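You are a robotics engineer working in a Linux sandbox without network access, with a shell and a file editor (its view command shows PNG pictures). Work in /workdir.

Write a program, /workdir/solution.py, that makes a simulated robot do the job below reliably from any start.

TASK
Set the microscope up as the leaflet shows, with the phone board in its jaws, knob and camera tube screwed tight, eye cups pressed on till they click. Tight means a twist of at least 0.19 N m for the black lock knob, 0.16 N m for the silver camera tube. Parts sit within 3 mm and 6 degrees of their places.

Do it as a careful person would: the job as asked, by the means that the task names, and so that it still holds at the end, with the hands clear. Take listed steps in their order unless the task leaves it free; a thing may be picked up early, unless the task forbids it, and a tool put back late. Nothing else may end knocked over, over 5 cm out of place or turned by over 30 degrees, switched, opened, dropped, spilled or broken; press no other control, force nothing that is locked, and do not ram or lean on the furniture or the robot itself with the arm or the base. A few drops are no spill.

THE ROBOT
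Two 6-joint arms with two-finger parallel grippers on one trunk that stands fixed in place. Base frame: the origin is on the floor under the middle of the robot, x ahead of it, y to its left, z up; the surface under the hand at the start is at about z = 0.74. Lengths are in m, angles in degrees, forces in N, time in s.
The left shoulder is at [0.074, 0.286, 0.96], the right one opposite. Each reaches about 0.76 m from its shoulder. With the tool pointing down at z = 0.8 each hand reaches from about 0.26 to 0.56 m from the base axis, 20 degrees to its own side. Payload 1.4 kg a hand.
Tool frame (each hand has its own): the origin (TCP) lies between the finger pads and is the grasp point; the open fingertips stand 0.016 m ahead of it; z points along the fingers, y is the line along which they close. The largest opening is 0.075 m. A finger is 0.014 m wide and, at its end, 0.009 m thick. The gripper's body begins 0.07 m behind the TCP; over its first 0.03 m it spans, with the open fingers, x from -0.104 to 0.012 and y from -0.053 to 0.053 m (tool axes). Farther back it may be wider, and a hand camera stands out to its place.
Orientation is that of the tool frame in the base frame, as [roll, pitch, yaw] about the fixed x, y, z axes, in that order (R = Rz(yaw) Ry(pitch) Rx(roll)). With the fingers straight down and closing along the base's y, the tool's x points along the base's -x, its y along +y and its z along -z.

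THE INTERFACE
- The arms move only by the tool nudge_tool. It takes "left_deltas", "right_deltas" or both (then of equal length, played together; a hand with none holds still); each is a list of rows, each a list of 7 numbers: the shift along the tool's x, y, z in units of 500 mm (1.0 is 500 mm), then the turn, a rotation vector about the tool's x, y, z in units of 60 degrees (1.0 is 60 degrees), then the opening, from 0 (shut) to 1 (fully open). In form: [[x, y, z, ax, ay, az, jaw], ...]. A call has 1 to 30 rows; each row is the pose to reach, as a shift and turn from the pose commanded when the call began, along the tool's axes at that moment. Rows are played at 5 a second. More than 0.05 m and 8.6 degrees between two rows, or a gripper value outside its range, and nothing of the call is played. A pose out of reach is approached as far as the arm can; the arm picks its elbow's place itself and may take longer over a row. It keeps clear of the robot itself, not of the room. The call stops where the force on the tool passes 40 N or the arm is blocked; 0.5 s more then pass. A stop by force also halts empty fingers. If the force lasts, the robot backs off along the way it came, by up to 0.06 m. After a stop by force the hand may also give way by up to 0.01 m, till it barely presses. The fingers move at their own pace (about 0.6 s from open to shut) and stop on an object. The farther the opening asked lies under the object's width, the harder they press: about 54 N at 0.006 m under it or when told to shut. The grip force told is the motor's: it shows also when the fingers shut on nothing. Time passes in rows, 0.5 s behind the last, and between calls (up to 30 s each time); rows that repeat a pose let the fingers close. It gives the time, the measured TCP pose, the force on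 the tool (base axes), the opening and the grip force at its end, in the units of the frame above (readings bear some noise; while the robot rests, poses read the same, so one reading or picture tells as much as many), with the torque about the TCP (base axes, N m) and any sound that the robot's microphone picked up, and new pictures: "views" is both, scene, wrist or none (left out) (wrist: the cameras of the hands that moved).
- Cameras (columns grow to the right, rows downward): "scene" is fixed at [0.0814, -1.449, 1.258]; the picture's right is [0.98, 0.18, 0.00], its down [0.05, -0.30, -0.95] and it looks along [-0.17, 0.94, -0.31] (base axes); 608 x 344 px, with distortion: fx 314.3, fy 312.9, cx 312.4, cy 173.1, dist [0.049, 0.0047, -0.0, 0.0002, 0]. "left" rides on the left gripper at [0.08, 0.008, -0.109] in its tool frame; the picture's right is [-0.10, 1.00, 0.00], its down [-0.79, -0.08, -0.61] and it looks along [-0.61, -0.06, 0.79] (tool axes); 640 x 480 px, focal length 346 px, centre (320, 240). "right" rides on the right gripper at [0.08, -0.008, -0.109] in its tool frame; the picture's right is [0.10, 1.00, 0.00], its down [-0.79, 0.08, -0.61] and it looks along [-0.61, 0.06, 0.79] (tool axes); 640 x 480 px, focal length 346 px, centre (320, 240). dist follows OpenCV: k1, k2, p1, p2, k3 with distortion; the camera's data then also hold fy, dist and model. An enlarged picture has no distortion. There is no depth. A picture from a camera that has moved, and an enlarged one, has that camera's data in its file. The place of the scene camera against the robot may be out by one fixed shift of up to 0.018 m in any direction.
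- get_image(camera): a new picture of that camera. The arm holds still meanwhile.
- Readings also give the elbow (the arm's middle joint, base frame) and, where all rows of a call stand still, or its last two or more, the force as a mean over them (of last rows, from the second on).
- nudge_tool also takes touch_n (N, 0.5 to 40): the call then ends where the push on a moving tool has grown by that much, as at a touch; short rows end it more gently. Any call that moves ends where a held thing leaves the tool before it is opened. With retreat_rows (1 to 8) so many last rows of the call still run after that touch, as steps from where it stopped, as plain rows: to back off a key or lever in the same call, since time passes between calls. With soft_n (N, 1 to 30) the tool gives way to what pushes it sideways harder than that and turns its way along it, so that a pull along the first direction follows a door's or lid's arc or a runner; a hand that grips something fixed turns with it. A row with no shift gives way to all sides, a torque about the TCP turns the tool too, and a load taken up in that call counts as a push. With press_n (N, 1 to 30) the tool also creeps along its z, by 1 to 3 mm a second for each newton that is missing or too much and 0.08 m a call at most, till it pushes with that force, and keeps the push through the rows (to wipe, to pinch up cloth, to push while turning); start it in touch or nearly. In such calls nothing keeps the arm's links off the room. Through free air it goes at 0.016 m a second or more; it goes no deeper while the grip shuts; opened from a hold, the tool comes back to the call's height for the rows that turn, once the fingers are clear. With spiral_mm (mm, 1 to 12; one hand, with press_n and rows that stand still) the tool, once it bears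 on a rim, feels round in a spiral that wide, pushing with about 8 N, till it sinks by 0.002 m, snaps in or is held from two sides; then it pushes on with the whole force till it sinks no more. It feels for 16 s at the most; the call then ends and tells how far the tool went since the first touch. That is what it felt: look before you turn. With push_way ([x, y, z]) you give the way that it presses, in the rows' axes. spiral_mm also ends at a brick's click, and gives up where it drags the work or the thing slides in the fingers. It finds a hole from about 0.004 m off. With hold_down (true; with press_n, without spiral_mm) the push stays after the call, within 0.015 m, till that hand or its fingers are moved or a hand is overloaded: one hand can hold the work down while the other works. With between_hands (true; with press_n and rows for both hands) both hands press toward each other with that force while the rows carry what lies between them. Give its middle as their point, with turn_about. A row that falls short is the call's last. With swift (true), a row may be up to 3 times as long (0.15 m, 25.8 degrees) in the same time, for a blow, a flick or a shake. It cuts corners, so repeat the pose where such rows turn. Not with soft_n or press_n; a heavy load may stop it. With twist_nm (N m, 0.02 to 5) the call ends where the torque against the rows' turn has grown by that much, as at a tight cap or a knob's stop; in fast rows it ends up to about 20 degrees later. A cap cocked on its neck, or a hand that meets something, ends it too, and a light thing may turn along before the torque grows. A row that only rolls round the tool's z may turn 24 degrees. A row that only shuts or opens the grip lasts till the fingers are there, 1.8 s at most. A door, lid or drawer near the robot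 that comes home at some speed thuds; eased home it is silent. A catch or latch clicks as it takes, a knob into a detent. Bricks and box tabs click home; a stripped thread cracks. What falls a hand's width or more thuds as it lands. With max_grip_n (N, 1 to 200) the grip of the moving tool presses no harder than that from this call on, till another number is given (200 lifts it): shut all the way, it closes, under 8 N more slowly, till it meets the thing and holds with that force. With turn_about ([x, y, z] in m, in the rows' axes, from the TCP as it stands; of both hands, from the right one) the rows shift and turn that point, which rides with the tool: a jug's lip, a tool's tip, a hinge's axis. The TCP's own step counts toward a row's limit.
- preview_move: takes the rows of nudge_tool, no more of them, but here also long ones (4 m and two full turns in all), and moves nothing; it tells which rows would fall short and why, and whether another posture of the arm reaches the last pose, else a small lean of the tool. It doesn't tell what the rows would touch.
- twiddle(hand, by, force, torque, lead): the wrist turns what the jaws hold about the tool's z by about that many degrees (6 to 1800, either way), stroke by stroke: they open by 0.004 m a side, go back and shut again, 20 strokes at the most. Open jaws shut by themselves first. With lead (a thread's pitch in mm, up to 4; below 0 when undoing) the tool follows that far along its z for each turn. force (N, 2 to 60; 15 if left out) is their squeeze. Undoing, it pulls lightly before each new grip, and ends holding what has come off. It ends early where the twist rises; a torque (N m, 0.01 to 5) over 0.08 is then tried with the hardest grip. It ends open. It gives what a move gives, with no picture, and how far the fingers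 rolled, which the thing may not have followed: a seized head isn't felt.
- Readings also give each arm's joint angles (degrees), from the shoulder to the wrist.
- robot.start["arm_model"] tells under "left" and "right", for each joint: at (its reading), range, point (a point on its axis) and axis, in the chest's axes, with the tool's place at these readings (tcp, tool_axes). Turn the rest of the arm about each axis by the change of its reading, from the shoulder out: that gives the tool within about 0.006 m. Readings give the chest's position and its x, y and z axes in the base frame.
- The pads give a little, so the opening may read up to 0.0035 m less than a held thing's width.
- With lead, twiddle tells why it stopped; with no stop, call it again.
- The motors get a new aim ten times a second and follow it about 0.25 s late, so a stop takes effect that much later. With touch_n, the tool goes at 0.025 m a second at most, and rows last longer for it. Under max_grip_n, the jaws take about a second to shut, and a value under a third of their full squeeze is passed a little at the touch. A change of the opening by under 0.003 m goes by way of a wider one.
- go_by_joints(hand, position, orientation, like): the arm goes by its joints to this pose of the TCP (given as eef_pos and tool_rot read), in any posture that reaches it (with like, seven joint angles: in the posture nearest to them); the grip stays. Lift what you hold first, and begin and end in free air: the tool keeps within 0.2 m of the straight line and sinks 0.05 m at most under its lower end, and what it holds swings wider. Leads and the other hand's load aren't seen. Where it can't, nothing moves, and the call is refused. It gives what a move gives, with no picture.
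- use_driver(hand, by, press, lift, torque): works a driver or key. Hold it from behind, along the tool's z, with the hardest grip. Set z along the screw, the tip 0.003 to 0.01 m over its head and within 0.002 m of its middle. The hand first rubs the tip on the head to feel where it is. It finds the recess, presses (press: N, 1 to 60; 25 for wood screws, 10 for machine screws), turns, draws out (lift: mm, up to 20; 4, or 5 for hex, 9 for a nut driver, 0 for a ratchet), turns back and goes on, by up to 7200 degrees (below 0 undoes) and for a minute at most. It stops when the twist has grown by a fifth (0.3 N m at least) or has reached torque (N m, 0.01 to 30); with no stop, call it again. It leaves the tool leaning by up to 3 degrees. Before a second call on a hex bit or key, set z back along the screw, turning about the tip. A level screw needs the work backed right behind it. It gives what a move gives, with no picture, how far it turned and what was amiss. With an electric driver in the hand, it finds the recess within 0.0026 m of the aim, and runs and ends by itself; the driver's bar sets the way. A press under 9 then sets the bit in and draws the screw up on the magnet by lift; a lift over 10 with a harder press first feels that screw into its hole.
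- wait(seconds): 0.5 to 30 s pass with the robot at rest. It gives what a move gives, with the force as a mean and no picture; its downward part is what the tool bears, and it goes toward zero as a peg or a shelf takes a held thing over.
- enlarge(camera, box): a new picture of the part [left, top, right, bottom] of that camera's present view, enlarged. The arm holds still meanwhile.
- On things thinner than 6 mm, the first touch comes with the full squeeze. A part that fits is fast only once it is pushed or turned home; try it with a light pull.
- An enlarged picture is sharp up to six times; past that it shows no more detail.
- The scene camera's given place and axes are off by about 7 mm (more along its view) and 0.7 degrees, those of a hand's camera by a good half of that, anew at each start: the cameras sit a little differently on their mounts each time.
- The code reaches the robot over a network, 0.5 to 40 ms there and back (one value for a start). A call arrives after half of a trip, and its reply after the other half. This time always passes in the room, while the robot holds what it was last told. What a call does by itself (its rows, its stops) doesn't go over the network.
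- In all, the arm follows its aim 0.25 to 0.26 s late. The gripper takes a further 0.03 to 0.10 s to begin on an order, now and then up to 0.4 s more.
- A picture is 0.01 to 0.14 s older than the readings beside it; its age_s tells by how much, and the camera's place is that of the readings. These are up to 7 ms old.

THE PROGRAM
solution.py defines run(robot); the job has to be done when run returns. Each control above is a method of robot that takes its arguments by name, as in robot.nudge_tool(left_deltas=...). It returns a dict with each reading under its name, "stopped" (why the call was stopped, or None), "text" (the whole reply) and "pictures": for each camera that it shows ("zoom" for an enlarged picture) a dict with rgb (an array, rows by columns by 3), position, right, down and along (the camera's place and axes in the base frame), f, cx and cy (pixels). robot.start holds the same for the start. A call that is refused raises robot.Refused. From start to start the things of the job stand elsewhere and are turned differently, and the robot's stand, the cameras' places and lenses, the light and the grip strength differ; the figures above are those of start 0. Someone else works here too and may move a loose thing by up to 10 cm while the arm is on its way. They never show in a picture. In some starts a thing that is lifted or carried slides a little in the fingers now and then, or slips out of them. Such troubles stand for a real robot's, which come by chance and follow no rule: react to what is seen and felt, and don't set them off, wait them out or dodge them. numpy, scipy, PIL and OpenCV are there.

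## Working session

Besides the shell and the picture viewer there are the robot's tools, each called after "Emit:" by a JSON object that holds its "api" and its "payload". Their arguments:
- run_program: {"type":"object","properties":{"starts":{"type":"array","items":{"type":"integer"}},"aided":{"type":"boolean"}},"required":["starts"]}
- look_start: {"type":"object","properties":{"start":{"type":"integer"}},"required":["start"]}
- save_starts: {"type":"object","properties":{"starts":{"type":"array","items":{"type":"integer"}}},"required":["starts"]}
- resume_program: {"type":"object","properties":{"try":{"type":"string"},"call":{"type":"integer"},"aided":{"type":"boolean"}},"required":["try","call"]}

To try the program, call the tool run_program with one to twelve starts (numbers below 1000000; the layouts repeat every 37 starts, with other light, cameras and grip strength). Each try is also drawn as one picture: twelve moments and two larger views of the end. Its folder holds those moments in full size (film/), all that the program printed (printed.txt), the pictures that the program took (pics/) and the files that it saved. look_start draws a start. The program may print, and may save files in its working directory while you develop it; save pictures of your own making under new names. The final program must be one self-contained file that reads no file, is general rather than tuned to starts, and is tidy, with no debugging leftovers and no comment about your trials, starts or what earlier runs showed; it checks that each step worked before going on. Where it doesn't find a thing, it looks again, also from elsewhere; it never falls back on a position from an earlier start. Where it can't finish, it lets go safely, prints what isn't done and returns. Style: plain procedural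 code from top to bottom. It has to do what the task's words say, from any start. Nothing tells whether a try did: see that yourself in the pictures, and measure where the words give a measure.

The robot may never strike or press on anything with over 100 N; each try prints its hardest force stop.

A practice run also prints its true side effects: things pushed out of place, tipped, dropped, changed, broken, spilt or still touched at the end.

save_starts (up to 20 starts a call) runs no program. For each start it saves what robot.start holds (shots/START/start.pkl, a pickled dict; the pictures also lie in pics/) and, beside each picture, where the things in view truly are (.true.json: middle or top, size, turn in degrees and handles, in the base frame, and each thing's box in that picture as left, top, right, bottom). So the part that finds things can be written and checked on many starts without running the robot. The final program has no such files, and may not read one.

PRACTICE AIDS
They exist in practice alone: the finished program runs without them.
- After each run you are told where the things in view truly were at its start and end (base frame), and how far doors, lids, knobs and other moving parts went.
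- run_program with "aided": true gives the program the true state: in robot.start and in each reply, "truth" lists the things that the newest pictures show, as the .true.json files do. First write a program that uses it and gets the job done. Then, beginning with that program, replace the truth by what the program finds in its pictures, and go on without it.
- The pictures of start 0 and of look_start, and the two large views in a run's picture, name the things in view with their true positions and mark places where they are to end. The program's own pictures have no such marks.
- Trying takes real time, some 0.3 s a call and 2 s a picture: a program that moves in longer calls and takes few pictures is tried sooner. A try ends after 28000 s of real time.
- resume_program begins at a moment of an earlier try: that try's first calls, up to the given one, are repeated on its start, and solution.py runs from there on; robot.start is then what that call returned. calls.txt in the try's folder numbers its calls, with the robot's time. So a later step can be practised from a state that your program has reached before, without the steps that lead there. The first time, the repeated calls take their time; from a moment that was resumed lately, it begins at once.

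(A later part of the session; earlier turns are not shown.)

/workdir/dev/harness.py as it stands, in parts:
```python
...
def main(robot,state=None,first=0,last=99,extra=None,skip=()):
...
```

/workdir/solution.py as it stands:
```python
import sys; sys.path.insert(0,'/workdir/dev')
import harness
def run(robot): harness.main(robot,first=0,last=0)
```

```bash
cd /workdir && cat src/80_move.py src/90_run.py dev/harness.py
```

```text
# ----------------------------------------------------------------------------------------------
# Moving: rows are worked out in joint space, with the joints' friction and sag made up for
# ----------------------------------------------------------------------------------------------

SOFTNESS = np.array([0.75, 0.75, 0.75, 5.2, 5.4, 5.7])  # degrees that each joint yields to a N m


class Trouble(Exception):
    """A step did not go as it should."""


def hear(world, reply):
    world["clicked"] |= any(sound in str(reply.get("heard")) for sound in ("snap", "click"))
    for hand in HANDS:
        note_joints(world, hand, joints_for(hand, tool_read(reply, hand)))
        world[hand].update(width=reply[hand + "_width"], torque=np.array(reply[hand + "_wrist_torque"]))
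    return reply


def sag_of(world, hand, q):
    """By how many degrees the load in the hand pulls the joints down."""
    return SOFTNESS * (weight_torques(hand, q, world[hand]["load"]) - weight_torques(hand, q)) + world[hand]["droop"]


def lag_of(world, hand, q):
    """By how many degrees the joints trail their aims; their friction grows with the weight that they bear."""
    torques = np.abs(weight_torques(hand, q, world[hand]["load"]))
    return world[hand]["lag"] + np.array([0, 0.09, 0.1, 0, 0, 0]) * torques


def play(world, hand, aims, **options):
    """Sends the arm through these joint aims, one to a row; gives the last reply."""
    arm = world[hand]
    aims = np.vstack([arm["aim"], *aims])
    steps = inverse(forward(hand, aims[:-1])) @ forward(hand, aims[1:])
    pieces = np.int32(np.maximum(norm(steps[:, :3, 3]) / 0.046, angle_of(steps) / 8.2)) + 1
    aims = np.vstack([np.linspace(a, b, n + 1)[1:] for a, b, n in zip(aims, aims[1:], pieces)])
    while len(aims):
        steps = inverse(forward(hand, arm["aim"])) @ forward(hand, aims[:30])
        count = max(1, int(np.cumprod(angle_of(steps) < 150).sum()))
        rows = np.c_[steps[:, :3, 3] / 0.5, Rotation.from_matrix(steps[:, :3, :3]).as_rotvec(degrees=True) / 60,
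                     np.full(len(steps), arm["jaw"])]
        reply = hear(world, world["robot"].nudge_tool(**{hand + "_deltas": rows[:count].tolist()}, **options))
        if reply["stopped"]:
            for each in HANDS:
                world[each].update(aim=world[each]["read"] - sag_of(world, each, world[each]["read"]), adrift=True)
            break
        arm["aim"], aims = aims[count - 1], aims[count:]
    return reply


def jump(world, hand, q):
    """An absolute move to a posture near by. It sets the arm's aim anew, which is not known after a stop."""
    arm = world[hand]
    aim = q - sag_of(world, hand, q)
    tool = forward(hand, aim)
    try:
        hear(world, world["robot"].go_by_joints(
            hand=hand, position=tool[:3, 3].tolist(), like=np.insert(aim, 2, 0).tolist(),
            orientation=Rotation.from_matrix(tool[:3, :3]).as_euler("xyz", degrees=True).tolist()))
        arm.update(aim=aim, adrift=False)
    except world["robot"].Refused:
        pass


def set_jaws(world, hand, width, **options):
    world[hand]["jaw"] = float(np.clip(width / OPENING, 0, 1))
    return play(world, hand, [world[hand]["aim"]] * 4, **options)


def travel(world, hand, goal):
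    """Goes through free air to a posture, once the other arm is out of the way."""
    arm, other = world[hand], HANDS[hand == "left"]
    if goal is not PARK and np.abs(world[other]["read"] - PARK).max() > 5:
        travel(world, other, PARK)
        world[other]["adrift"] = True
    for attempt in range(3):
        rows = find_route(world, hand, goal)
        if rows is None:
            break
        if arm["adrift"] and len(rows):
            skipped = min(3 * attempt, len(rows) - 1)
            jump(world, hand, rows[skipped] if skipped else arm["read"])
            rows = rows[skipped:]
        rows = np.vstack([arm["read"], rows])
        if len(rows) > 3:
            rows = np.vstack([rows[0], 0.65 * rows[0] + 0.35 * rows[1], rows[1:-1], 0.35 * rows[-2] + 0.65 * rows[-1], rows[-1]])
        ahead = np.diff(rows, axis=0)
        aims = rows[1:] + lag_of(world, hand, goal) * np.clip(ahead / 0.1, -1, 1) * 0.7 - [sag_of(world, hand, q) for q in rows[1:]]
        if len(aims):
            play(world, hand, aims)
        if not arm["adrift"]:
            learn_droop(arm, goal, 1)
            if np.abs(arm["read"] - goal).max() < 3:
                return
        arm["adrift"] = True
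    arm["failures"].append(goal)
    raise Trouble("the arm found no free way")


def run_up(lag, aim, way):
    """Rows that back the joints off and bring them to their aim at a steady pace, which friction upsets least."""
    pace = np.array([0.2, 0.5, 0.5, 0.5, 0.5, 0.5])
    return [aim - way * back for back in [2 * lag + 3.2 * pace] * 2 + [2 * pace, pace, 0]]


def learn_lag(arm, goal, way):
    """After a move through free air: joints that fell short of their goal trail more than was thought."""
    if arm["load"][0] < 0.15:
        arm["lag"] += 0.12 * np.clip(way * (goal - arm["read"]), -0.5, 0.5)
    learn_droop(arm, goal, np.abs(way))


def learn_droop(arm, goal, moved):
    """With a heavy load, what these joints missed their goal by is mostly its doing."""
    mass = arm["load"][0]
    arm["droop"] = np.clip(arm["droop"] + min(mass, 0.5) * moved * (arm["read"] - goal), -4 * mass, 4 * mass)


def follow(world, hand, tools, from_afar=False, **options):
    """Takes the tool truly through these poses, a row to each after the first."""
    arm, q = world[hand], reading_for(world, hand, tools)
    ways = np.sign(np.diff(q, axis=0)) * (np.ptp(q, axis=0) > 0.12)
    sag, lag = sag_of(world, hand, q[-1]), lag_of(world, hand, q[-1])
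    lead = [q[0] + ways[0] * lag - sag]
    if from_afar:
        ways = np.where(ways == 0, 1, ways)
        lead = run_up(lag, q[0] + ways[0] * lag - sag, ways[0])
    lead = list(rows_between(hand, arm["aim"], lead[0], 0.02, 5)) + lead[1:]
    reply = play(world, hand, lead + list(q[1:] + ways * lag - sag), **options)
    if from_afar and not arm["load"][0]:
        learn_lag(arm, q[-1], ways[-1])
    return reply


def glide(world, hand, start, end, pace=0.006, from_afar=False, **options):
    """A straight move of the tool at so many metres a row, which slows down at its end."""
    twist = to_twist(inverse(start) @ end)
    step = 1 / max(norm(twist[:3]) / pace, np.degrees(norm(twist[3:])) / 3, 1)
    slow = min(step, 0.55 / (np.ptp(reading_for(world, hand, np.array([start, end])), axis=0).max() + 1e-6))
    parts = np.r_[np.linspace(0, 1 - 2 * slow, int(1 / step) + 2), 1 - slow, 1] if slow < 0.25 else np.linspace(0, 1, int(1 / slow) + 2)
    return follow(world, hand, np.array([start @ from_twist(twist * part) for part in parts]), from_afar, **options)


def trim(world, hand, tool):
    """Moves the joints that are farthest from where they should be for this pose."""
    arm = world[hand]
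    off = reading_for(world, hand, tool) - arm["read"]
    aim = arm["read"] + (off + np.sign(off) * lag_of(world, hand, arm["read"])) * (np.abs(off) > 0.2) - sag_of(world, hand, arm["read"])
    play(world, hand, [aim - 0.6 * off, aim])


def press(world, hand, touching, point, force):
    """From this posture, in which the tool or its load touches something, presses on a point with a force (N)."""
    torques = np.r_[force, np.cross(point, force)] @ joint_motions(hand, touching)[0]
    aim = touching + SOFTNESS * torques + np.clip(torques / 0.3, -1, 1) * lag_of(world, hand, touching)
    play(world, hand, np.linspace(world[hand]["aim"], aim - sag_of(world, hand, touching), 4)[1:])


def withdraw(world, hand, way, pace=0.008):
    """A straight move from where the tool stands by this shift in the base frame."""
    tool = tool_of(world, hand)
    return glide(world, hand, tool, pose(None, way) @ tool, pace)


def line_up(world, hand, tool, corners, way, play_left):
    """Sets the other joints so that the shoulder alone will bring these points of the tool to their places.

    Gives the shoulder's reading for that and by how much the points will then miss across the way."""
    arm = world[hand]
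    goal = reading_for(world, hand, tool)
    points = apply(tool, corners)
    motions = np.radians(joint_motions(hand, goal)[0])
    slopes = motions[:3] + np.cross(motions[3:].T, points[:, None]).transpose(0, 2, 1)
    centre = slopes.mean(0)
    sides = np.where(np.linalg.solve(motions, np.r_[-way, 0, 0, 0]) < 0, -1.0, 1.0)
    for attempt in range(9):
        off = arm["read"] - goal
        off[1] = 0
        off[1] = -(way @ centre @ off) / (way @ centre[:, 1])
        misses = slopes @ off
        miss = norm(misses - np.outer(misses @ way, way)).max()
        allowed = play_left * (1 + attempt / 8)
        if (miss < allowed and np.abs(off[3:]).max() < 0.8) or attempt == 8:
            return goal[1] + off[1], miss
        swing = norm(np.moveaxis(slopes - centre, 2, 0)).max(1) * np.abs(off)
        redo = np.r_[[False] * 3, ((swing > 0.5 * allowed) | (np.abs(off) > 0.6))[3:]]
        wrist = off[3:] * ~redo[3:]
        wanted = goal + np.r_[-np.linalg.solve(centre[:, :3], centre[:, 3:] @ wrist), wrist]
        redo[[0, 2]] = np.abs(arm["read"] - wanted)[[0, 2]] * norm(centre.T)[[0, 2]] > 0.35 * allowed
        redo[0] |= not redo.any()
        lag = lag_of(world, hand, goal)
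        aim = np.where(redo, wanted + sides * lag, arm["read"]) - sag_of(world, hand, goal)
        play(world, hand, run_up(lag, aim, sides * redo))
        learn_lag(arm, wanted, sides * redo)


def take_view(world, hand):
    arm = world[hand]
    reply = play(world, hand, [arm["aim"]] * 2, views="wrist")
    return dict(make_view(reply["pictures"][hand], camera_of(world, hand)), hand=hand, width=arm["width"], q=arm["read"])


def view_of(world, hand, target, *wish):
    """Goes to look at a place; gives a list with the picture, which is empty if the arm cannot see it."""
    for q in viewpoints(world, hand, np.array(target), *wish)[:2]:
        try:
            travel(world, hand, q)
            return [take_view(world, hand)]
        except Trouble:
            continue
    return []


# ----------------------------------------------------------------------------------------------
# The leaflet's steps
# ----------------------------------------------------------------------------------------------

EYE_TUBES = [BODY_HEAD @ mm(x, 0, -22) for x in (30, -30)]
# The part, what it goes on, its seats there, and how many millimetres it slides in.
STEPS = [
    ("plate", "base", [mm(0, -33.5, 20)], 4.2),
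    ("jaw", "plate", [turn("z", spin) @ mm(-39.4, 0, 1) for spin in (0, 180)], 9),
    ("board", "plate", [mm(z=19)], 9),
    ("lamp", "base", [mm(x, 33.5, 21) for x in (72, -72)], 17),
    ("column", "base", [mm(0, 71.5, 20)], 46),
    ("sleeve", "column", [mm(z=46)], 100),
    ("arm", "column", [mm(z=94)], 52),
    ("knob", "column", [mm(z=152)], 2),
    ("body", "arm", [mm(0, -105, -24.8)], 44.5),
    ("tube", "body", [mm(0, 20, 93)], 4.5),
    ("camera", "tube", [mm(z=14)], 20),
    ("eyepiece", "body", EYE_TUBES, 22),
    ("cup", "eyepiece", [mm(z=45.5)], 6.5),
]


def free_seats(world, kind, host_kind, poses):
    return [(host, at) for host in world["things"] if host["kind"] == host_kind for at in poses
            if not any(t["fitted"] and t["on"] is host and t["kind"] == kind and misfit(t, at)[0] < 0.01 for t in world["things"])]


def do_step(world, kind, host_kind, poses, depth):
    """Fits all parts of a kind, trying again after each trouble."""
    troubles = 0
    while parts := [t for t in world["things"] if t["kind"] == kind and not t["fitted"]]:
        try:
            fit_one(world, parts, free_seats(world, kind, host_kind, poses), depth * MM)
        except Trouble as trouble:
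            print(f"Trying again: {trouble}.")
            troubles += 1
            if troubles > 3 or "no way" in str(trouble):
                raise


def run(robot):
    world = new_world(robot)
    try:
        survey(world)
        for step in STEPS:
            do_step(world, *step)
    except Trouble as trouble:
        print(f"Not done: {trouble}.")
"""dev harness: execs src, logs to log.txt, saves states. CONFIG comes from solution.py"""
import sys, traceback, copy
sys.path.insert(0,'/workdir/dev')
import lib
from lib import *
G=lib.__dict__
class Wrap:
    def __init__(s,r,n=0): s.r=r; s.n=n; s.start=r.start; s.Refused=r.Refused; s.last=None; s.truth={}; s.rec=[]
    def __getattr__(s,k):
        f=getattr(s.r,k)
        def g(**kw):
            s.n+=1
            try: r=f(**kw)
            except s.r.Refused as e: say('REFUSED',k,str(e)[:200]); raise
            s.last=r
            for t in r.get('truth') or []: s.truth[t['name'],len([1 for u in r['truth'][:r['truth'].index(t)] if u['name']==t['name']])]=t
            if r.get('stopped'): say('STOPPED',r['stopped'][:90])
            snd=[l for l in r['text'].split('\n') if 'sound' in l.lower() or 'heard' in l.lower()]
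            if snd: say('SOUND',snd)
            return r
        return g
R=None; T0=time.time()
def say(*a):
    with open('log.txt','a') as f: print(f"[{R.n if R else 0} {time.time()-T0:.0f}s]",*a,file=f)
def f1(v,k=1): return ' '.join(f'{x*k:.1f}' for x in np.ravel(v))
def f2(v,k=1): return ' '.join(f'{x*k:.2f}' for x in np.ravel(v))
def tw(t): return f1(t[:3],1e3)+' | '+f1(np.degrees(t[3:]))
def strip(w):
    w=dict(w); w['robot']=None; return w
def dump(w,name): pickle.dump((R.n if R else 0,strip(w)),open(name+'.pkl','wb'))
def load(path,robot=None):
    if os.path.basename(path)[0]=='v':
        import show
        v,w=show.load_view(path.split('/')[-2],os.path.basename(path)[1:-4]); n=v['n']
        study(w,v,[t for t in w['things'] if t['on'] and not t['fitted']])
    else: n,w=pickle.load(open(path,'rb'))
    w['robot']=robot; w.setdefault('clicked',False)
    for t in w['things']: t['shape']=shape_of(t['kind'])
    for h in HANDS:
        w[h]['adrift']=w[h]['adrift'] or np.abs(w[h]['read']-PARK).max()<5
        if np.ndim(w[h]['load'])==0: w[h].update(load=(w[h]['load'],0,0,0),droop=np.zeros(6))
    return n,w
def wrap(name,after=None,before=None):
    f=G[name]
    def g(*a,**k):
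        if before: before(*a,**k)
        r=f(*a,**k)
        if after: after(r,*a,**k)
        return r
    G[name]=g
def truth_err(w,t):
    T=[u for u in (R.last.get('truth') or []) if NAME.get(u['name'])==t['kind']]
    if not T: return ''
    d=min((middle_of(w,t)-u['centre'] for u in T),key=norm)
    return ' err '+f1(d,1e3)
def hooks():
    def b_study(w,v,first=(),others=True):
        if others and 'n' not in v:
            v['n']=R.n; ww=strip(w); ww['things']=None
            pickle.dump((dict(v,tones=None),copy.deepcopy([dict(t,shape=None,on=(t['on']['slot'] if isinstance(t['on'],dict) else t['on'])) for t in w['things']]),ww),open(f'v{R.n}.pkl','wb'))
    def a_study(fits,w,v,first=(),others=True):
        if not others and not len(first)==1 or 'n' not in v: return
        by={t['slot']:t for t in w['things']}
        say(' look',' ; '.join((by[s]['kind']+(' None' if f is None else f" {f['fit']:.2f}/{f['surprise']:.1f}"+(f" [{tw(f['moved'])}]{truth_err(w,by[s])}" if by[s] in first and (not by[s]['fitted'] and by[s]['kind']!='base') else truth_err(w,by[s]) if by[s]['kind']=='base' else ''))) for s,f in fits.items() if by[s] in first))
    wrap('study',a_study,b_study)
    def a_play(r,w,h,aims,**o):
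        R.rec.append((R.n,h,np.array(aims),w[h]['read'],w[h]['load'],r[h+'_force'],r[h+'_wrist_torque'],w[h]['width']))
        if np.abs(w[h]['read']-aims[-1]).max()>6 and not r['stopped']: say('FAR',f1(aims[-1]-w[h]['read']),r['stopped'])
    wrap('play',a_play)
    wrap('match',lambda r,v,sc,i,*a:i==0 and 'n' not in v and len(sc)>20 and 'paints' not in v and say(' grip',r and (f2(r['fit']),'slid',f1(r['slid']))))
    wrap('height_over',lambda r,*a:say(' h',f1(r,1e3)))
    wrap('line_up',lambda r,w,h,*a:say(' line_up miss',f2(r[1],1e3)))
    def a_follow(r,w,h,tools,*a,**k):
        if len(tools)>5 and angle_of(inverse(tools[0])@tools[4])>25 and not r['stopped']: return
        say(' follow',f1(norm(tools[-1][:3,3]-tools[0][:3,3]),1e3),'off(world)',f1(tool_of(w,h)[:3,3]-tools[-1][:3,3],1e3),'ang',f1(angle_of(inverse(tools[-1])@tool_of(w,h))),'F',f1(r[h+'_force']))
    wrap('follow',a_follow)
    wrap('trim',lambda r,w,h,t:say(' trim',f1(tool_of(w,h)[:3,3]-t[:3,3],1e3)))
    wrap('next_move',lambda r,w,t,g:say('MOVE',t['kind'],r and (r['hand'],round(r['price'],2),[tuple(map(int,l)) for l in r['legs']],'tilt',round(float(angle_between(r['tool'][:3,2],-UP))),f1(reading_for(w,r['hand'],r['tool'])))))
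    wrap('set_jaws',lambda r,w,h,*a,**k:sys._getframe(2).f_code.co_name!='screw_home' and say(' jaws',f1(w[h]['width'],1e3),f1(r[h+'_gripper_force'])))
    wrap('settle',lambda r,w,t,*a:say('FOUND',t['kind'],f1(middle_of(w,t),1e3),'tilt',round(float(angle_between(t['at'][:3,2],UP)))))
    wrap('twist_on',lambda r,*a:say(' twist',f2(r)))
    wrap('best_stroke',lambda r,w,*a:say('STROKE',r[0],len(r[1]),'tilt',round(float(angle_between(r[1][0][:3,2],-UP)))))
    wrap('put_aside',None,lambda w,t,a:say('PUT ASIDE',t['kind']))
    wrap('find_again',None,lambda w,t:say('FIND AGAIN',t['kind']))
    def b_search(w,views,kinds,*a,**k):
        if kinds is PARTS or len(kinds)==1 and kinds[0] in PARTS: pickle.dump(([{k:v[k] for k in('rgb','camera','f','centre','size','hand','width','q')} for v in views],strip(w)),open(f'search{R.n}.pkl','wb'))
    wrap('search',None,b_search)
    G['print']=lambda *a:(say('PRINT',*a),print(*a))
def main(robot,state=None,first=0,last=99,extra=None,skip=()):
    global R
    R=Wrap(robot); hooks()
    try:
        if state: R.n,w=load(state,R)
        else:
            w=new_world(R); G['survey'](w); dump(w,'s0'); say('STATE s0 missing',[t['kind'] for t in w['things'] if t['lost']])
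        for i,step in list(enumerate(STEPS))[first:last]:
            if i in skip: continue
            G['do_step'](w,*step); dump(w,f's{i+1}'); say(f'STATE s{i+1} after',step[0])
        if extra: extra(w)
    except Exception:
        say(traceback.format_exc()); print(traceback.format_exc()[-120:])
    pickle.dump(R.rec,open('rec.pkl','wb')); pickle.dump(R.truth,open('truth.pkl','wb'))
```

```bash
cd /workdir && cat src/85_work.py
```

```text
# ----------------------------------------------------------------------------------------------
# Working: finding, picking up, fitting and checking
# ----------------------------------------------------------------------------------------------

BENCH = ((0.14, 0.76), (-0.66, 0.58))
SURROUNDINGS = ((0.3, 0.95), (-0.5, 0.8))
PARTS = tuple(GRIPS)
# How many millimetres off its aim a part may come down on its place, where that is not one.
LEEWAY = {"plate": 0.45, "jaw": 0.4, "board": 0.5, "knob": 0.6, "tube": 0.6, "column": 1.5, "sleeve": 1.3, "arm": 1.5, "body": 1.5}
# For the threads: the twist that counts as tight (N m), and how far the part goes down as it is screwed on (mm).
THREADS = {"knob": (0.19, 7), "tube": (0.16, 4)}
STROKE_STEP, SPARE_STEPS = 7.5, 3


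def sweep(world):
    """Pictures of the whole bench from well above it."""
    views = []
    for hand, lanes in (("right", (-0.42, -0.12)), ("left", (0.36, 0.06))):
        for y, xs in zip(lanes, ((0.25, 0.44, 0.62), (0.62, 0.44, 0.25))):
            for x in xs:
                views += view_of(world, hand, (x, y, TABLE), 0.42, 0.0, 10)
    return views


def survey(world):
    """Finds all things, and learns the errors of the arms and cameras on the way."""
    world["floor"] = TABLE + 0.17
    views = sweep(world)
    for hand in HANDS:
        for view in [v for v in views if v["hand"] == hand][:3]:
            study_fingers(world, view)
    review(world, views, [])
    if not search(world, views, ["base"], BENCH, rough=True):
        raise Trouble("the base was not found")
    base = present(world, "base")[0]
    for hand in HANDS:
        for aside, tilt, roll in ((0, 10, -80), (0, 10, 80), (45 * SIDE[hand], 40, 0)):
            views += view_of(world, hand, middle_of(world, base), 0.33, bearing(hand, middle_of(world, base)) + aside, tilt, roll)
    worth = -norm(np.array([v["camera"][:3, 3] for v in views]) - middle_of(world, base))
    review(world, [views[k] for k in np.argsort(-worth)], [base])
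    review(world, views, search(world, views, ["tray"], BENCH, rough=True))
    review(world, views, search(world, views, ["body", "arm"], BENCH))
    search(world, views, BYSTANDERS, SURROUNDINGS)
    review(world, views, search(world, views, PARTS, BENCH))
    world["floor"] = TABLE


def nearest_hand(place):
    return "left" if place[1] > 0 else "right"


def look_round(world, place, distance):
    """Pictures of a place from three sides, one after the other."""
    for far, aside, tilt in ((1, 0, 15), (1.3, 50, 32), (1.2, -50, 32)):
        hand = nearest_hand(place)
        yield from view_of(world, hand, place, far * distance, bearing(hand, place) + aside, tilt)


def seen_anew(world, thing):
    """Looks at a thing from other sides; tells whether it is near where it is believed to be."""
    loosen(world, thing, *((2, 2, 3, 3) if thing["on"] else (6, 0.1, 0.1, 3)))
    return any(believable(study(world, view, [thing]).get(thing["slot"]))
               for view in look_round(world, middle_of(world, thing), 0.17 + thing["shape"]["radius"]))


def find_again(world, thing):
    """Looks for a lost thing where it last was, then round that place, and then all over the bench."""
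    thing["lost"] = False
    if (thing["on"] or thing["kind"] == "base") and seen_anew(world, thing):
        return
    known, last = not np.allclose(thing["at"], np.eye(4)), middle_of(world, thing) * [1, 1, 0] + [0, 0, TABLE]
    world["floor"] = TABLE + {"base": 0.27, "column": 0.16, "body": 0.13}.get(thing["kind"], 0.07)
    thing.update(lost=True, on=None, fitted=False)
    hunt = functools.partial(search, world, kinds=[thing["kind"]], any_way=thing["kind"] != "base", rough=thing["kind"] == "base")
    try:
        views = []
        for view in look_round(world, last, 0.3 + thing["shape"]["radius"]) if known else ():
            study(world, view)
            views.append(view)
            region = np.clip(last[:2, None] + np.array([-0.07, 0.07]) * len(views), *np.array(BENCH).T[..., None])
            if len(views) > 1 and hunt(views, region=region):
                break
        else:
            views += sweep(world)
            hunt(views, region=BENCH)
    finally:
        world["floor"] = TABLE
    if thing["lost"]:
        raise Trouble(f"the {thing['kind']} was not found")
    review(world, views, [thing])


def look_at(world, hand, *things):
    """Takes a picture and learns from it; tells for each of these things whether it is where it was believed."""
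    fits = study(world, take_view(world, hand), things)
    return [believable(fits.get(thing["slot"])) for thing in things]


def grip_spread(thing, *sizes):
    """A covariance, in a held thing's axes, from deviations in mm and degrees along and about the tool's axes."""
    to_own = adjoint(inverse(thing["at"]))
    return to_own @ np.diag(np.r_[np.array(sizes[:3]) * MM, np.radians(sizes[3:])] ** 2) @ to_own.T


def let_go(world, thing, on=None):
    hand = thing["on"]
    hand_over(world, thing, on)
    world[hand].update(load=NO_LOAD, droop=np.zeros(6))
    set_jaws(world, hand, min(thing["width"] + 0.011, OPENING))
    withdraw(world, hand, -BACK_OFF * tool_of(world, hand)[:3, 2])


def still_held(world, thing):
    """Checks the grip by its width; a thing that has gone is given up as lost."""
    hand = thing["on"]
    if world[hand]["width"] < thing["width"] - 0.006:
        hand_over(world, thing, None)
        world[hand].update(load=NO_LOAD, droop=np.zeros(6))
        thing["lost"] = True
        raise Trouble(f"the {thing['kind']} left the fingers")


def reach_round(world, thing, hand, tool, width):
    """Brings the open fingers round a thing, as this tool pose has it, after a close look; gives the pose taken."""
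    arm, planned = world[hand], tool
    grasp = inverse(place_of(world, thing)) @ tool
    arm["jaw"] = float(loose_width(width) / OPENING)
    travel(world, hand, reading_for(world, hand, tool @ shift(z=-BACK_OFF)))
    loosen(world, thing, *((0.5, 0.5, 0.3, 1) if thing["on"] else (2, 0.3, 0.3, 3)))
    if not look_at(world, hand, thing)[0]:
        thing["lost"] = True
        raise Trouble(f"the {thing['kind']} is not where it was")
    tools = place_of(world, thing) @ likenesses(thing["kind"]) @ grasp
    tool = tools[angle_of(inverse(planned) @ tools).argmin()]
    glide(world, hand, tool @ shift(z=0.008 - BACK_OFF), tool, from_afar=True)
    for slack in (1, 1.3, 2.4):
        off = to_twist(inverse(tool) @ tool_of(world, hand))
        if (np.abs(off[:3]) < slack * np.array([0.002, 0.002, 0.0014])).all():
            return tool
        if slack > 2 or norm(off[:3]) > 0.008:
            arm["failures"].append(arm["read"])
            withdraw(world, hand, -BACK_OFF * tool[:3, 2])
            thing["lost"] = True
            raise Trouble(f"the fingers did not get round the {thing['kind']}")
        trim(world, hand, tool)


def pick_up(world, thing, move):
    hand, arm = move["hand"], world[move["hand"]]
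    tool = reach_round(world, thing, hand, move["tool"], move["width"])
    grasp = inverse(place_of(world, thing)) @ tool
    set_jaws(world, hand, 0, max_grip_n=25 if thing["kind"] == "board" else 200)
    if not -0.0045 < arm["width"] - move["width"] < 0.002:
        set_jaws(world, hand, loose_width(max(arm["width"], move["width"])))
        withdraw(world, hand, -BACK_OFF * tool[:3, 2])
        thing["lost"] = True
        raise Trouble(f"the fingers did not close on the {thing['kind']} as they should")
    centred = inverse(grasp @ from_twist(to_twist(inverse(tool) @ tool_of(world, hand)) * [1, 0, 1, 0, 1, 0]))
    hand_over(world, thing, hand)
    thing.update(width=move["width"], fitted=False)
    world["spread"][slots(thing), slots(thing)] += grip_spread(thing, 0.6, 3, 0.4, 4, 1.2, 4)
    suppose(world, thing, centred, grip_spread(thing, 30, 0.25, 30, 0.5, 60, 0.5))
    arm["load"] = (KINDS[thing["kind"]][2], *apply(thing["at"], thing["shape"]["centre"]))
    withdraw(world, hand, move["station"]["way"] * (move["station"]["travel"] + 0.03), 0.006)
    check_grip(world, thing, fresh=True)


def check_grip(world, thing, *others, fresh=False):
    """Sees whether a thing has slid in the fingers, and how far; tells whether any of the others was seen."""
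    still_held(world, thing)
    view = take_view(world, thing["on"])
    things = [thing] + [t for t in present(world) if t is not thing]
    wide = grip_spread(thing, 3, 0.3, 3, 0.7, 7, 0.7)
    fit = match(view, scene_of(world, view, things), 0, wide)
    slid = believable(fit) and fit["slid"] > (4 if fresh else 1.3)
    if slid:
        world["spread"][slots(thing), slots(thing)] += wide * min(fit["slid"] / 6, 1) ** 2
    fits = study(world, view, others + (thing,) * bool(slid or fresh))
    return any(believable(fits.get(other["slot"])) for other in others)


def foot_of(thing):
    """The corners of the end with which a thing goes into its place, in its own axes."""
    at, form, half, low, _ = thing["shape"]["solids"][0]
    return apply(at, [(x * half[0], y * half[1], low) for x in (-1, 1) for y in (-1, 1)] if form == "square" else [(0, 0, low)])


def height_over(world, thing, seat):
    """How far a thing's foot is above its seat, along the seat's z."""
    return apply(inverse(seat) @ place_of(world, thing), foot_of(thing).mean(0))[2] - foot_of(thing)[0, 2]


def lower_into(world, thing, move):
    """Brings a held thing over its station and puts it in, trying beside its first aim if it meets the rim."""
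    hand, stop = move["hand"], move["station"]
    arm, host, depth, way = world[hand], stop["host"], stop["travel"], stop["way"]
    seat_on_host = inverse(place_of(world, host)) @ move["tool"] @ thing["at"]
    aside = move["tool"][:3, 1]
    onward = np.cross(aside, way)

    def tool_at(height):
        return pose(None, offset) @ place_of(world, host) @ seat_on_host @ shift(z=height) @ inverse(thing["at"])

    def height():
        return height_over(world, thing, place_of(world, host) @ seat_on_host)

    offset = np.zeros(3)
    travel(world, hand, reading_for(world, hand, tool_at(depth + 0.002)) - [0, 1.7, 0, 0, 0, 0])
    world["clicked"] = False
    for attempt, (x, y) in enumerate(((0, 0), (1.2, 0), (-1.2, 0), (0, 0.9), (0, -0.9), (2.4, 0), (-2.4, 0))):
        offset = (x * onward + y * aside) * MM
        if attempt in (0, 1, 3, 5):
            stack = stack_under(host)
            loosen(world, stack[-1], 0.3, 0.01, 0.01, 0.2)
            if not check_grip(world, thing, *stack):
                stack[-1]["lost"] = True
                raise Trouble(f"the {stack[-1]['kind']} is not where it was")
        shoulder, _ = line_up(world, hand, tool_at(depth), apply(thing["at"], foot_of(thing)), way, LEEWAY.get(thing["kind"], 1) * MM)
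        aim = arm["read"] - sag_of(world, hand, arm["read"])
        steps = np.arange(arm["read"][1], shoulder + 0.5, 0.4)[1:] - arm["read"][1]
        play(world, hand, [aim + np.eye(6)[1] * (lag_of(world, hand, arm["read"])[1] + step) for step in [0, *steps]])
        glide(world, hand, tool_at(depth - 0.002), tool_at(max(depth - 0.013, -0.006)), 0.003)
        if thing["kind"] == "cup":
            touching = arm["read"]
            for newtons in (7, 11, 16, 22, 3) if height() < 0.005 else ():
                press(world, hand, touching, place_of(world, thing)[:3, 3], -way * (3 if world["clicked"] else newtons))
            if world["clicked"] or height() < 0:
                return True
        elif height() < max(depth - 0.006, 0.3 * depth, 0.0022):
            if depth > 0.007:
                glide(world, hand, tool_at(height() - 0.002), tool_at(-0.006), 0.005)
            if height() < np.clip(0.45 * depth, 0.0022, 0.008):
                return True
        still_held(world, thing)
        glide(world, hand, tool_of(world, hand), tool_at(depth + 0.014))
    arm["failures"].append(arm["read"])
    return False


def set_down(world, thing, move):
    """Sets a held thing on the table."""
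    hand, seat = move["hand"], move["tool"] @ thing["at"]
    travel(world, hand, reading_for(world, hand, shift(z=0.03) @ move["tool"]))
    check_grip(world, thing)
    tool = seat @ inverse(thing["at"])
    glide(world, hand, shift(z=0.02) @ tool, shift(z=-0.003) @ tool, 0.004, from_afar=True)
    let_go(world, thing)
    loosen(world, thing, 1.5, 1, 2, 3)
    thing["sunk"] = 0.0
    look_at(world, hand, thing)


def misfit(thing, seat):
    """How many metres and degrees a thing on its host is from this seat."""
    off = inverse(seat) @ thing["at"]
    middle = thing["shape"]["middle"]
    return norm(apply(off, middle) - middle), angle_of(off @ likenesses(thing["kind"])).min() \
        if KINDS[thing["kind"]][1] != ROUND else angle_between(off[:3, 2], UP)


def seat_stations(world, kind, seats, depth):
    return [dict(station(place_of(world, host) @ at, host, depth, (place_of(world, host) @ at)[:3, 2]),
                 twist=30 * (kind in THREADS)) for host, at in seats]


def put_aside(world, thing, away_from):
    """Carries a thing to a free place on the table, well away from these places; tells whether there was a way."""
    for _ in range(6):
        goals = [stop for stop in resting_stations(world, thing) if stop["host"] is None and
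                 norm(away_from - stop["at"][:3, 3]).min() > 0.17]
        move = next_move(world, thing, goals) if goals else None
        if move is None:
            return False
        carry_out(world, thing, move)
        if any(move["station"] is goal for goal in goals):
            return True
    return False


def make_room(world, thing, goals):
    """Moves the loose part away that stands in the way of a thing; tells whether there was one."""
    ends = np.array([middle_of(world, thing), goals[0]["at"][:3, 3]])
    near = [(norm(ends - middle_of(world, t)).min(), t) for t in present(world, *PARTS) if t is not thing and not t["fitted"]]
    for distance, other in sorted(near, key=lambda pair: pair[0])[:6]:
        other["lost"] = True
        helps = distance < 0.25 and next_move(world, thing, goals)
        other["lost"] = False
        if helps and put_aside(world, other, ends):
            return True
    return False


def stroke_room(world, thing, hand, tools, width):
    """For tool poses round a thing, whether the hand can take each."""
    q = reading_for(world, hand, tools)
    free = slack_of(q) > 3
    if free.any():
        free[free] = room_at(world, hand, q[free], width, thing, far=0.01) > 0.003
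    return free


def best_stroke(world, thing, seat):
    """The hand and the tool poses of a long and steady clockwise stroke on a thing at this seat."""
    grasps, widths, prices = grasps_of(thing["kind"])
    spins, best = turn("z", -np.arange(0, 360, STROKE_STEP)), (0, None, None)
    for k in np.argsort(-np.abs(grasps[:, 2, 2])):
        worth = (0.4 - 0.6 * grasps[k, 2, 2]) * (1 - 0.3 * prices[k])
        for hand in HANDS if grasps[k, 2, 2] < -0.2 and worth * 27 > best[0] else ():
            tools = seat @ spins @ grasps[k]
            free = stroke_room(world, thing, hand, tools, loose_width(widths[k]))
            runs = np.cumprod([np.roll(free, -n) for n in range(27)], 0).sum(0)
            if worth * runs.max() > best[0] and runs.max() > SPARE_STEPS + 3:
                best = worth * runs.max(), hand, np.roll(tools, -runs.argmax(), 0)[:runs.max() - SPARE_STEPS]
    if best[1] is None:
        raise Trouble(f"no way was found to turn the {thing['kind']}")
    return best[1:]


def start_thread(world, thing):
    """Turns a held thing that rests on its thread, pressing a little, as far as the hand can go."""
    hand, at = thing["on"], place_of(world, thing)
    tools = at @ shift(z=-0.003) @ turn("z", -np.arange(0, 120, STROKE_STEP)) @ inverse(thing["at"])
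    free = stroke_room(world, thing, hand, shift(z=0.003) @ tools, thing["width"])
    follow(world, hand, tools[:max(np.cumprod(free[1:]).sum() + 1, 4)])


def twist_on(world, hand, reply, seat):
    """The torque with which a thing at this seat resists being turned clockwise, with the joints' friction in it."""
    lever = tool_of(world, hand)[:3, 3] - seat[:3, 3]
    return (reply[hand + "_wrist_torque"] + np.cross(lever, reply[hand + "_force"])) @ seat[:3, 2]


def tighten(world, hand, reply, seat, least):
    """Turns on in small steps till the twist is well over what is asked; tells whether it came to that."""
    arm = world[hand]
    for _ in range(round(SPARE_STEPS * STROKE_STEP / 1.5)):
        if twist_on(world, hand, reply, seat) > least + 0.25:
            return True
        tool = tool_of(world, hand)
        step = np.diff(reading_for(world, hand, np.array([tool, seat @ turn("z", -1.5) @ inverse(seat) @ tool])), axis=0)[0]
        reply = play(world, hand, [arm["aim"] + step / 2, arm["aim"] + step])
    return twist_on(world, hand, reply, seat) > least + 0.2


def screw_home(world, thing, seat):
    """Screws a thing that sits on its thread down to this pose on its host, stroke by stroke, till it is tight."""
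    host, width, least = thing["on"], GRIPS[thing["kind"]][0][1] * MM, THREADS[thing["kind"]][0]
    hand, tools = best_stroke(world, thing, place_of(world, host) @ seat)
    entry = slack_of(reading_for(world, hand, shift(z=0.007) @ tools @ shift(z=-BACK_OFF))).argmax()
    stroke = inverse(place_of(world, host) @ seat) @ tools
    arm, tight, away = world[hand], False, True
    for strokes_left in range(int(10 * 360 / STROKE_STEP / (len(tools) - 1)), -1, -1):
        if away:
            reach_round(world, thing, hand, shift(z=thing["at"][2, 3] - seat[2, 3]) @ tools[entry], width)
        home = place_of(world, host) @ seat
        tools = home @ stroke
        glide_round(world, hand, tools, 0)
        set_jaws(world, hand, 0, max_grip_n=200)
        gripped = abs(arm["width"] - width) < 0.003
        if gripped:
            reply = follow(world, hand, tools, twist_nm=0.33)
            if reply["stopped"] or twist_on(world, hand, reply, home) > 0.25:
                tight = tighten(world, hand, reply, home, least)
        away = tight or arm["adrift"] or not gripped or not strokes_left
        set_jaws(world, hand, loose_width(width))
        if away:
            glide_round(world, hand, tools, entry)
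            withdraw(world, hand, -BACK_OFF * tool_of(world, hand)[:3, 2])
            put_thing(world, thing, seat @ mm(z=3 * (not tight)), spread_of(1, 3, 2, 2), host)
        if tight:
            return check_place(world, thing, hand)
    raise Trouble(f"the {thing['kind']} does not get tight")


def glide_round(world, hand, tools, last):
    """Follows a row of tool poses from the one that the tool is nearest to up to the one with this number."""
    first = angle_of(inverse(tool_of(world, hand)) @ tools).argmin()
    if first != last:
        follow(world, hand, tools[np.linspace(first, last, abs(first - last) + 1).astype(int)])


def check_place(world, thing, hand):
    """Looks at a thing that has just been let go."""
    thing["lost"] = not (look_at(world, hand, thing)[0] or seen_anew(world, thing))


def carry_out(world, thing, move):
    """Picks a thing up, or leaves it at a station, as the move says."""
    stop = move["station"]
    if thing["on"] not in HANDS:
        pick_up(world, thing, move)
    elif stop["host"] is None:
        set_down(world, thing, move)
    elif lower_into(world, thing, move):
        if thing["kind"] in THREADS:
            start_thread(world, thing)
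        let_go(world, thing, stop["host"])
        put_thing(world, thing, inverse(place_of(world, stop["host"])) @ stop["at"], spread_of(1, 1.5, 2, 2), stop["host"])
        thing["sunk"] = stop["travel"]
        check_place(world, thing, move["hand"])
    else:
        raise Trouble(f"the {thing['kind']} did not go in")


def sits_at(thing, host, seat):
    """Whether a thing is at this seat; one with a thread may be anywhere along it."""
    if thing["lost"] or thing["on"] is not host:
        return False
    if thing["kind"] in THREADS:
        gap, angle = misfit(thing, seat @ shift(z=(inverse(seat) @ thing["at"])[2, 3]))
        return gap < 0.003 and angle < 6
    gap, angle = misfit(thing, seat)
    return gap < 0.002 and angle < 4


def make_fast(world, thing, seat):
    """Tightens a thing that is at its seat, if it has a thread, and counts it as fitted."""
    if thing["kind"] in THREADS:
        seat = seat @ mm(z=-THREADS[thing["kind"]][1])
        screw_home(world, thing, seat)
        if thing["lost"] or misfit(thing, seat)[0] > 0.003:
            raise Trouble(f"the {thing['kind']} is tight but not home")
    suppose(world, thing, seat, spread_of(0.3, 0.2, 0.3, 0.4))
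    thing["fitted"] = True


def fit_one(world, parts, seats, depth):
    """Brings one of these parts to one of these seats, each a host and a pose on it, changing the grip if need be."""
    for _ in range(10):
        for thing in [stack_under(seats[0][0])[-1], *parts]:
            if thing["lost"]:
                find_again(world, thing)
        for thing, (host, seat) in itertools.product(parts, seats):
            if sits_at(thing, host, seat):
                return make_fast(world, thing, seat)
        goals = seat_stations(world, parts[0]["kind"], seats, depth)
        for thing in [t for t in parts if t["on"] in HANDS] or parts:
            if move := next_move(world, thing, goals):
                carry_out(world, thing, move)
                parts = [thing]
                break
        else:
            if not make_room(world, thing, goals):
                raise Trouble(f"no way was found to bring the {thing['kind']} to its place")
    raise Trouble(f"the {parts[0]['kind']} did not get to its place")
```

```bash
cd /workdir && cat dev/ed.py dev/lg.py dev/ev.py tmp/t10.py dev/mock.py dev/show.py dev/lib.py dev/crop.py; cat solution.py; ls runs | tail -15; nproc; free -g
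```

```text
def sub(p,a,b):
    p='/workdir/'+p; s=open(p).read(); assert s.count(a)>=1,(p,a); open(p,'w').write(s.replace(a,b))
"""lg.py RUN [from_call] [to_call] : compact log"""
import sys,re
L=open(f'/workdir/runs/{sys.argv[1]}/log.txt').read().split('\n'); a=int(sys.argv[2]) if len(sys.argv)>2 else 0; b=int(sys.argv[3]) if len(sys.argv)>3 else 1e9
out=[];last=None;n=0
for l in L:
    m=re.match(r'\[(\d+) (\d+)s\] +(.*)',l)
    if m: n=int(m[1]); t=m[3].replace('np.float64','').replace("'",'')
    if not a<=n<=b: continue
    if not m: out.append(l[:200]); continue
    k=t.split(' ')[0]
    if k in('twist','h','trim','line_up','jaws','grip') and out: 
        out[-1]+=(' '+t.split(' ',1)[1] if k==last and k in('twist','h') else ' | '+t)
    else: out.append(f'{n} {t[:200]}')
    last=k
print('\n'.join(out))
"""ev.py RUN.. : survey result against truth"""
import sys; sys.path.insert(0,'/workdir/dev')
from harness import *
import lay,glob
def truths(run):
    s=int(run.split('start')[1])%37
    T=list(lay.things(s)) if s<20 else []
    for t in pickle.load(open(f'/workdir/runs/{run}/truth.pkl','rb')).values():
        if not any(u['name']==t['name'] and norm(np.array(u['centre'])-t['centre'])<.02 for u in T): T.append(t)
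    return T
NAME2=dict(NAME,**{'label feeder':'box','microscope carton':'carton','board stand':'stand'})
def aligned(w,T):
    P=[(middle_of(w,t)[:2],np.array(u['centre'][:2])) for t in present(w) for u in T if NAME2.get(u['name'])==t['kind'] and t['kind'] not in BYSTANDERS and norm(middle_of(w,t)-u['centre'])<.04]
    a,b=(np.array(v)@[1,1j] for v in zip(*P)); r=((a-a.mean())*np.conj(b-b.mean())).sum(); r/=abs(r)
    out=[]
    for u in T:
        z=(complex(*u['centre'][:2])-b.mean())*r+a.mean()
        out.append(dict(u,kind=NAME2.get(u['name']),centre=np.array([z.real,z.imag,u['centre'][2]]),yaw=u['yaw']+np.degrees(np.angle(r))+180*(u['name']=='brown board jaw')))
    return out
def load_search(run):
    views,w=pickle.load(open(sorted(glob.glob(f'/workdir/runs/{run}/search*.pkl'),key=os.path.getmtime)[0],'rb'))
    for t in w['things']: t['shape']=shape_of(t['kind'])
    for v in views: v['tones']=cv2.GaussianBlur(tones_of(v['rgb'].astype(np.float32)),(0,0),.7)
    return views,w
def report(w,T):
    out=[]; T=aligned(w,T)
    for t in w['things']:
        if t['lost']: out.append('LOST '+t['kind']); continue
        U=[u for u in T if NAME2.get(u['name'])==t['kind']]
        if not U: continue
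        u=min(U,key=lambda u:norm(middle_of(w,t)-u['centre'])); d=middle_of(w,t)-u['centre']
        n=KINDS[t['kind']][1] if t['kind'] not in('carton','tray') else 2
        dy=(heading(t['at'])-u['yaw']+180/n)%(360/n)-180/n
        tilt=angle_between(t['at'][:3,2],UP)
        if norm(d)>(.008 if not u['tilt'] else .03) or abs(tilt-u['tilt'])>6 or (abs(dy)>6 and n<=2 and not u['tilt']): out.append(f"{t['kind']}{'?' if len(U)<1+(t['kind'] in PAIRS) and norm(d)>.04 else ''} d {f1(d,1e3)} dyaw {dy:.0f} tilt {tilt:.0f}/{u['tilt']} at {f1(middle_of(w,t)[:2],1e3)}")
    return '; '.join(out)
if __name__=='__main__':
    for run in sys.argv[1:]:
        run=run.rstrip('/').split('/')[-1]
        try: n,w=load(f'/workdir/runs/{run}/s0.pkl')
        except FileNotFoundError: print(run,'no state'); continue
        print(run,report(w,truths(run)))
import sys; sys.path.insert(0,'/workdir/dev')
from ev import *
for run in sys.argv[1:]:
    views,w=load_search(run); T=aligned(load(f'/workdir/runs/{run}/s0.pkl')[1],truths(run))
    log=[]; j=G['judge']
    def jj(w,views,kind,at,*a):
        r=j(w,views,kind,at,*a); m=apply(r[1],shape_of(kind)['middle'])
        log.append((kind,r[0],m,angle_between(r[1][:3,2],UP))); return r
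    G['judge']=jj; t0=time.time()
    G['search'](w,views,PARTS,BENCH); G['judge']=j
    print(run,f'{time.time()-t0:.0f}s',report(w,truths(run)))
    s=''
    for kind in PARTS:
        U=[u for u in T if u['kind']==kind]; L=[l for l in log if l[0]==kind]
        if not L: continue
        tr=[max([l[1] for l in L if norm(l[2]-u['centre'])<.015]+[0]) for u in U]
        fa=max([l for l in L if all(norm(l[2]-u['centre'])>.015 for u in U)]+[(0,0,np.zeros(3))],key=lambda l:l[1])
        s+=f" {kind} {'/'.join(f'{x:.2f}'[1:] for x in tr)}|{f'{fa[1]:.2f}'[1:]}"+(f"@{fa[2][0]:.2f},{fa[2][1]:.2f}" if fa[1]>.3 else '')
    print('   ',s)
"""kinematic mock for syntax checks"""
from lib import *
import lay
def truth_world(s):
    R=Mock(); R.start=pickle.load(open(f'/workdir/shots/{s}/start.pkl','rb')); w=new_world(R)
    for h in HANDS: w[h]['read']=w[h]['aim']=PARK
    for t in lay.things(s):
        k=NAME.get(t['name'])
        th=next((x for x in w['things'] if x['lost'] and x['kind']==k),None)
        if th is None: continue
        at=tpose(t)
        if t['tilt']:
            rest=min(rest_poses(k),key=lambda r:abs(angle_between(r[:3,2],UP)-t['tilt']))
            at=shift(*t['centre'][:2],t['foot_top_z'][0])@turn('z',t['yaw'])@rest
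        settle(w,th,at,at,1)
    return w
"""show.py run n1 n2 .. [-z zoom] : views with the belief after study"""
import sys; sys.path.insert(0,'/workdir/dev')
from lib import *
def load_view(run,n):
    v,things,w=pickle.load(open(f'/workdir/runs/{run}/v{n}.pkl','rb'))
    v['tones']=cv2.GaussianBlur(tones_of(v['rgb'].astype(np.float32)),(0,0),.7)
    by={t['slot']:t for t in things}
    for t in things:
        t['shape']=shape_of(t['kind'])
        if isinstance(t['on'],int): t['on']=by[t['on']]
    w['things']=things
    return v,w
def overlay(v,w,up=2,box=(160,110,480,350),lines=True):
    v['camera']=camera_of(w,v['hand'])
    th=[t for t in present(w) if in_sight(v,t['shape'],inverse(v['camera'])@place_of(w,t))]
    sc=scene_of(w,v,th)
    im=draw(v,sc,range(len(th)) if lines else [],up=up)
    return im[box[1]*up:box[3]*up,box[0]*up:box[2]*up]
if __name__=='__main__':
    a=sys.argv[1:]; box=(200,120,440,300); W=520
    if a[0]=='-w': a=a[1:]; box=(0,0,640,480)
    if a[0]=='-m': a=a[1:]; box=(140,70,500,340)
    ims=[]
    for n in a[1:]:
        raw=n.endswith('r'); n=n.rstrip('r')
        v,w=load_view(a[0],n); study(w,v,[t for t in w['things'] if t['on'] and not t['fitted']])
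        ims.append((n,overlay(v,w,1 if box[2]==640 else 2,box,not raw)))
    tile(ims,2 if len(ims)>1 else 1,W)
import os; os.environ["OMP_NUM_THREADS"]="1"; os.environ["OPENBLAS_NUM_THREADS"]="1"
import glob, pickle, sys, json, time
for _f in sorted(glob.glob('/workdir/src/[0-9]*.py')): exec(compile(open(_f).read(), _f, 'exec'))
np.set_printoptions(precision=4,suppress=True,linewidth=170)
def campose(p):
    R=np.array([p['right'],p['down'],p['along']]).T; u,_,v=np.linalg.svd(R); return pose(u@v,p['position'])
def tool_r(r,h): return pose(Rotation.from_euler('xyz',r[h+'_tool_rot'],degrees=True).as_matrix(),r[h+'_eef_pos'])
def draw(view,scene,idx=None,gam=.65,up=1,col=None):
    im=(255*(view['rgb']/255.)**gam).astype(np.uint8)[:,:,::-1].copy()
    if up!=1: im=cv2.resize(im,None,fx=up,fy=up,interpolation=cv2.INTER_CUBIC)
    for i in (range(len(scene)) if idx is None else idx):
        l=outline(view,scene,i,600)
        if l is None: continue
        for p in l['pixels']:
            x,y=np.round((p+.5)*up-.5).astype(int); im[y,x]=col or (255,0,255)
            if up>1 or True: im[y,min(x+1,im.shape[1]-1)]=col or (255,0,255)
    return im
def tile(ims,cols,w=None,name='a',flip=True):
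    out=[]
    for im in ims:
        lab=None
        if isinstance(im,tuple): lab,im=im
        if flip: im=im[::-1,::-1]
        im=cv2.resize(im,(w,w*3//4),interpolation=cv2.INTER_AREA) if w else im.copy()
        if lab is not None: cv2.putText(im,str(lab),(2,14),0,.5,(0,0,255),1)
        out.append(im)
    while len(out)%cols: out.append(out[0]*0)
    cv2.imwrite(f'/workdir/tmp/{name}.png',np.vstack([np.hstack(out[i:i+cols]) for i in range(0,len(out),cols)]))
def rectify(view,plane,xr,yr,res=4,grid=10):
    xs=np.arange(xr[0],xr[1],1/res); ys=np.arange(yr[1],yr[0],-1/res)
    P=np.stack(list(np.meshgrid(xs,ys))+[np.zeros((len(ys),len(xs)))],-1)*MM
    px=project(view,apply(inverse(view['camera'])@plane,P)).astype(np.float32)
    im=cv2.remap((255*(view['rgb']/255.)**.6).astype(np.uint8)[:,:,::-1].copy(),px,None,cv2.INTER_CUBIC)
    o=im.copy()
    for x in range(int(np.ceil(xr[0]/grid))*grid,xr[1],grid):
        u=int(round((x-xr[0])*res)); cv2.line(o,(u,0),(u,im.shape[0]),(255,255,255),1); cv2.putText(im,str(x),(u+1,10),0,.33,(0,0,255),1)
    for y in range(int(np.ceil(yr[0]/grid))*grid,yr[1],grid):
        v=int(round((yr[1]-y)*res)); cv2.line(o,(0,v),(im.shape[1],v),(255,255,255),1); cv2.putText(im,str(y),(1,v-1),0,.33,(0,0,255),1)
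    return cv2.addWeighted(im,.75,o,.25,0)
def edge_terms(view,line,at,found,scale):
    return (*edge_misses(view,line,at,found,scale),edge_slopes(view,line,at),None)

class Mock:
    Refused=KeyError
def load_log(run):
    log,X,tr=pickle.load(open(f'/workdir/runs/{run}/log.pkl','rb'))
    s=int(run.split('start')[1]); R=Mock(); R.start=pickle.load(open(f'/workdir/shots/{s}/start.pkl','rb'))
    views=[]
    for e in log:
        if e['tag'] not in('survey','cal'): continue
        v=make_view(e['p'],None); v.update(hand=e['h'],width=e['w'],q=joints_for(e['h'],e['tool']),tag=e['tag']); views.append(v)
    th={}
    for e in log:
        for t in e['truth']: th[(t['name'],tuple(t['centre']))]=t
    import lay
    for t in lay.things(s): th[(t['name'],tuple(t['centre']))]=t
    return R,views,list(th.values())
NAME={'microscope base':'base','white stage plate':'plate','spot lamp':'lamp','brown board jaw':'jaw','green phone board':'board','square column':'column','black spacer sleeve':'sleeve','blue focus arm':'arm','binocular body':'body','eyepiece':'eyepiece','red eyepiece camera':'camera','black lock knob':'knob','rubber eye cup':'cup','silver camera tube':'tube','packing insert':'tray'}
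def tpose(t): return shift(*t['centre'])@turn('z',t['yaw'])@shift(*-shape_of(NAME[t['name']])['middle'])
def true_views(run):
    R,views,tr=load_log(run)
    for v,c in zip(views,pickle.load(open(f'/workdir/tmp/cams_{run}.pkl','rb'))): v['camera']=c
    return views,tr
def best_views(views,p,n=3):
    def sc(v):
        l=apply(inverse(v['camera']),p); px=project(v,l)
        return (l[2]<0)*99+(not(in_frame(v,px,25) and (px[1]<185 or (abs(px[0]-318)<65 and px[1]<330))))*9+l[2]
    return sorted(views,key=sc)[:n]
"""crop.py run:kind[:index] .. : the 4 best views of a true thing"""
import sys; sys.path.insert(0,'/workdir/dev')
from ev import *
ims=[]
for a in sys.argv[1:]:
    run,kind,*k=a.split(':'); views,w=load_search(run); T=aligned(load(f'/workdir/runs/{run}/s0.pkl')[1],truths(run))
    c=[u for u in T if u['kind']==kind][int(k[0]) if k else 0]['centre'] if ',' not in kind else np.array([*map(float,kind.split(',')),.75])
    r=shape_of(kind)['radius'] if ',' not in kind else .04
    for v in views: add_known(w,v,present(w))
    worth=view_worth(views,c[None],r)[:,0]
    for i in np.argsort(-worth)[:5]:
        v=views[i]; l=apply(inverse(v['camera']),c); p=project(v,l); s=int(max(v['f']*r/max(l[2],.05)*1.3,30))
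        im=cv2.getRectSubPix(v['rgb'],(s*8//3,2*s),tuple(map(float,p)))
        ims.append((f'{i} w{worth[i]:.1f} s{s}',np.ascontiguousarray(im[:,:,::-1])))
tile(ims,5,240)
import sys; sys.path.insert(0,'/workdir/dev')
import harness
def run(robot): harness.main(robot,first=0,last=0)
029_start2
030_start2
031_start2
032_start2
033_start2
034_start0
034_start1
034_start10
034_start3
034_start4
034_start5
034_start6
034_start7
034_start8
034_start9
2
               total        used        free      shared  buff/cache   available
Mem:               3           0           3           0           0           3
Swap:              0           0           0
```

```bash
cd /workdir && cat > dev/build.py <<'EOF'
"""build.py [out] : concatenates src into one file"""
import glob,sys
out=sys.argv[1] if len(sys.argv)>1 else '/workdir/solution.py'
open(out,'w').write(''.join(open(f).read() for f in sorted(glob.glob('/workdir/src/[0-9]*.py'))))
EOF
cat > dev/stub.sh <<'EOF'
#!/bin/bash
# stub.sh "args" : dev solution
printf "import sys; sys.path.insert(0,'/workdir/dev')\nimport harness\ndef run(robot): harness.main(robot,$1)\n" > /workdir/solution.py
EOF
chmod +x dev/stub.sh; dev/stub.sh "first=0"; cat solution.py
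```

```text
import sys; sys.path.insert(0,'/workdir/dev')
import harness
def run(robot): harness.main(robot,first=0)
```

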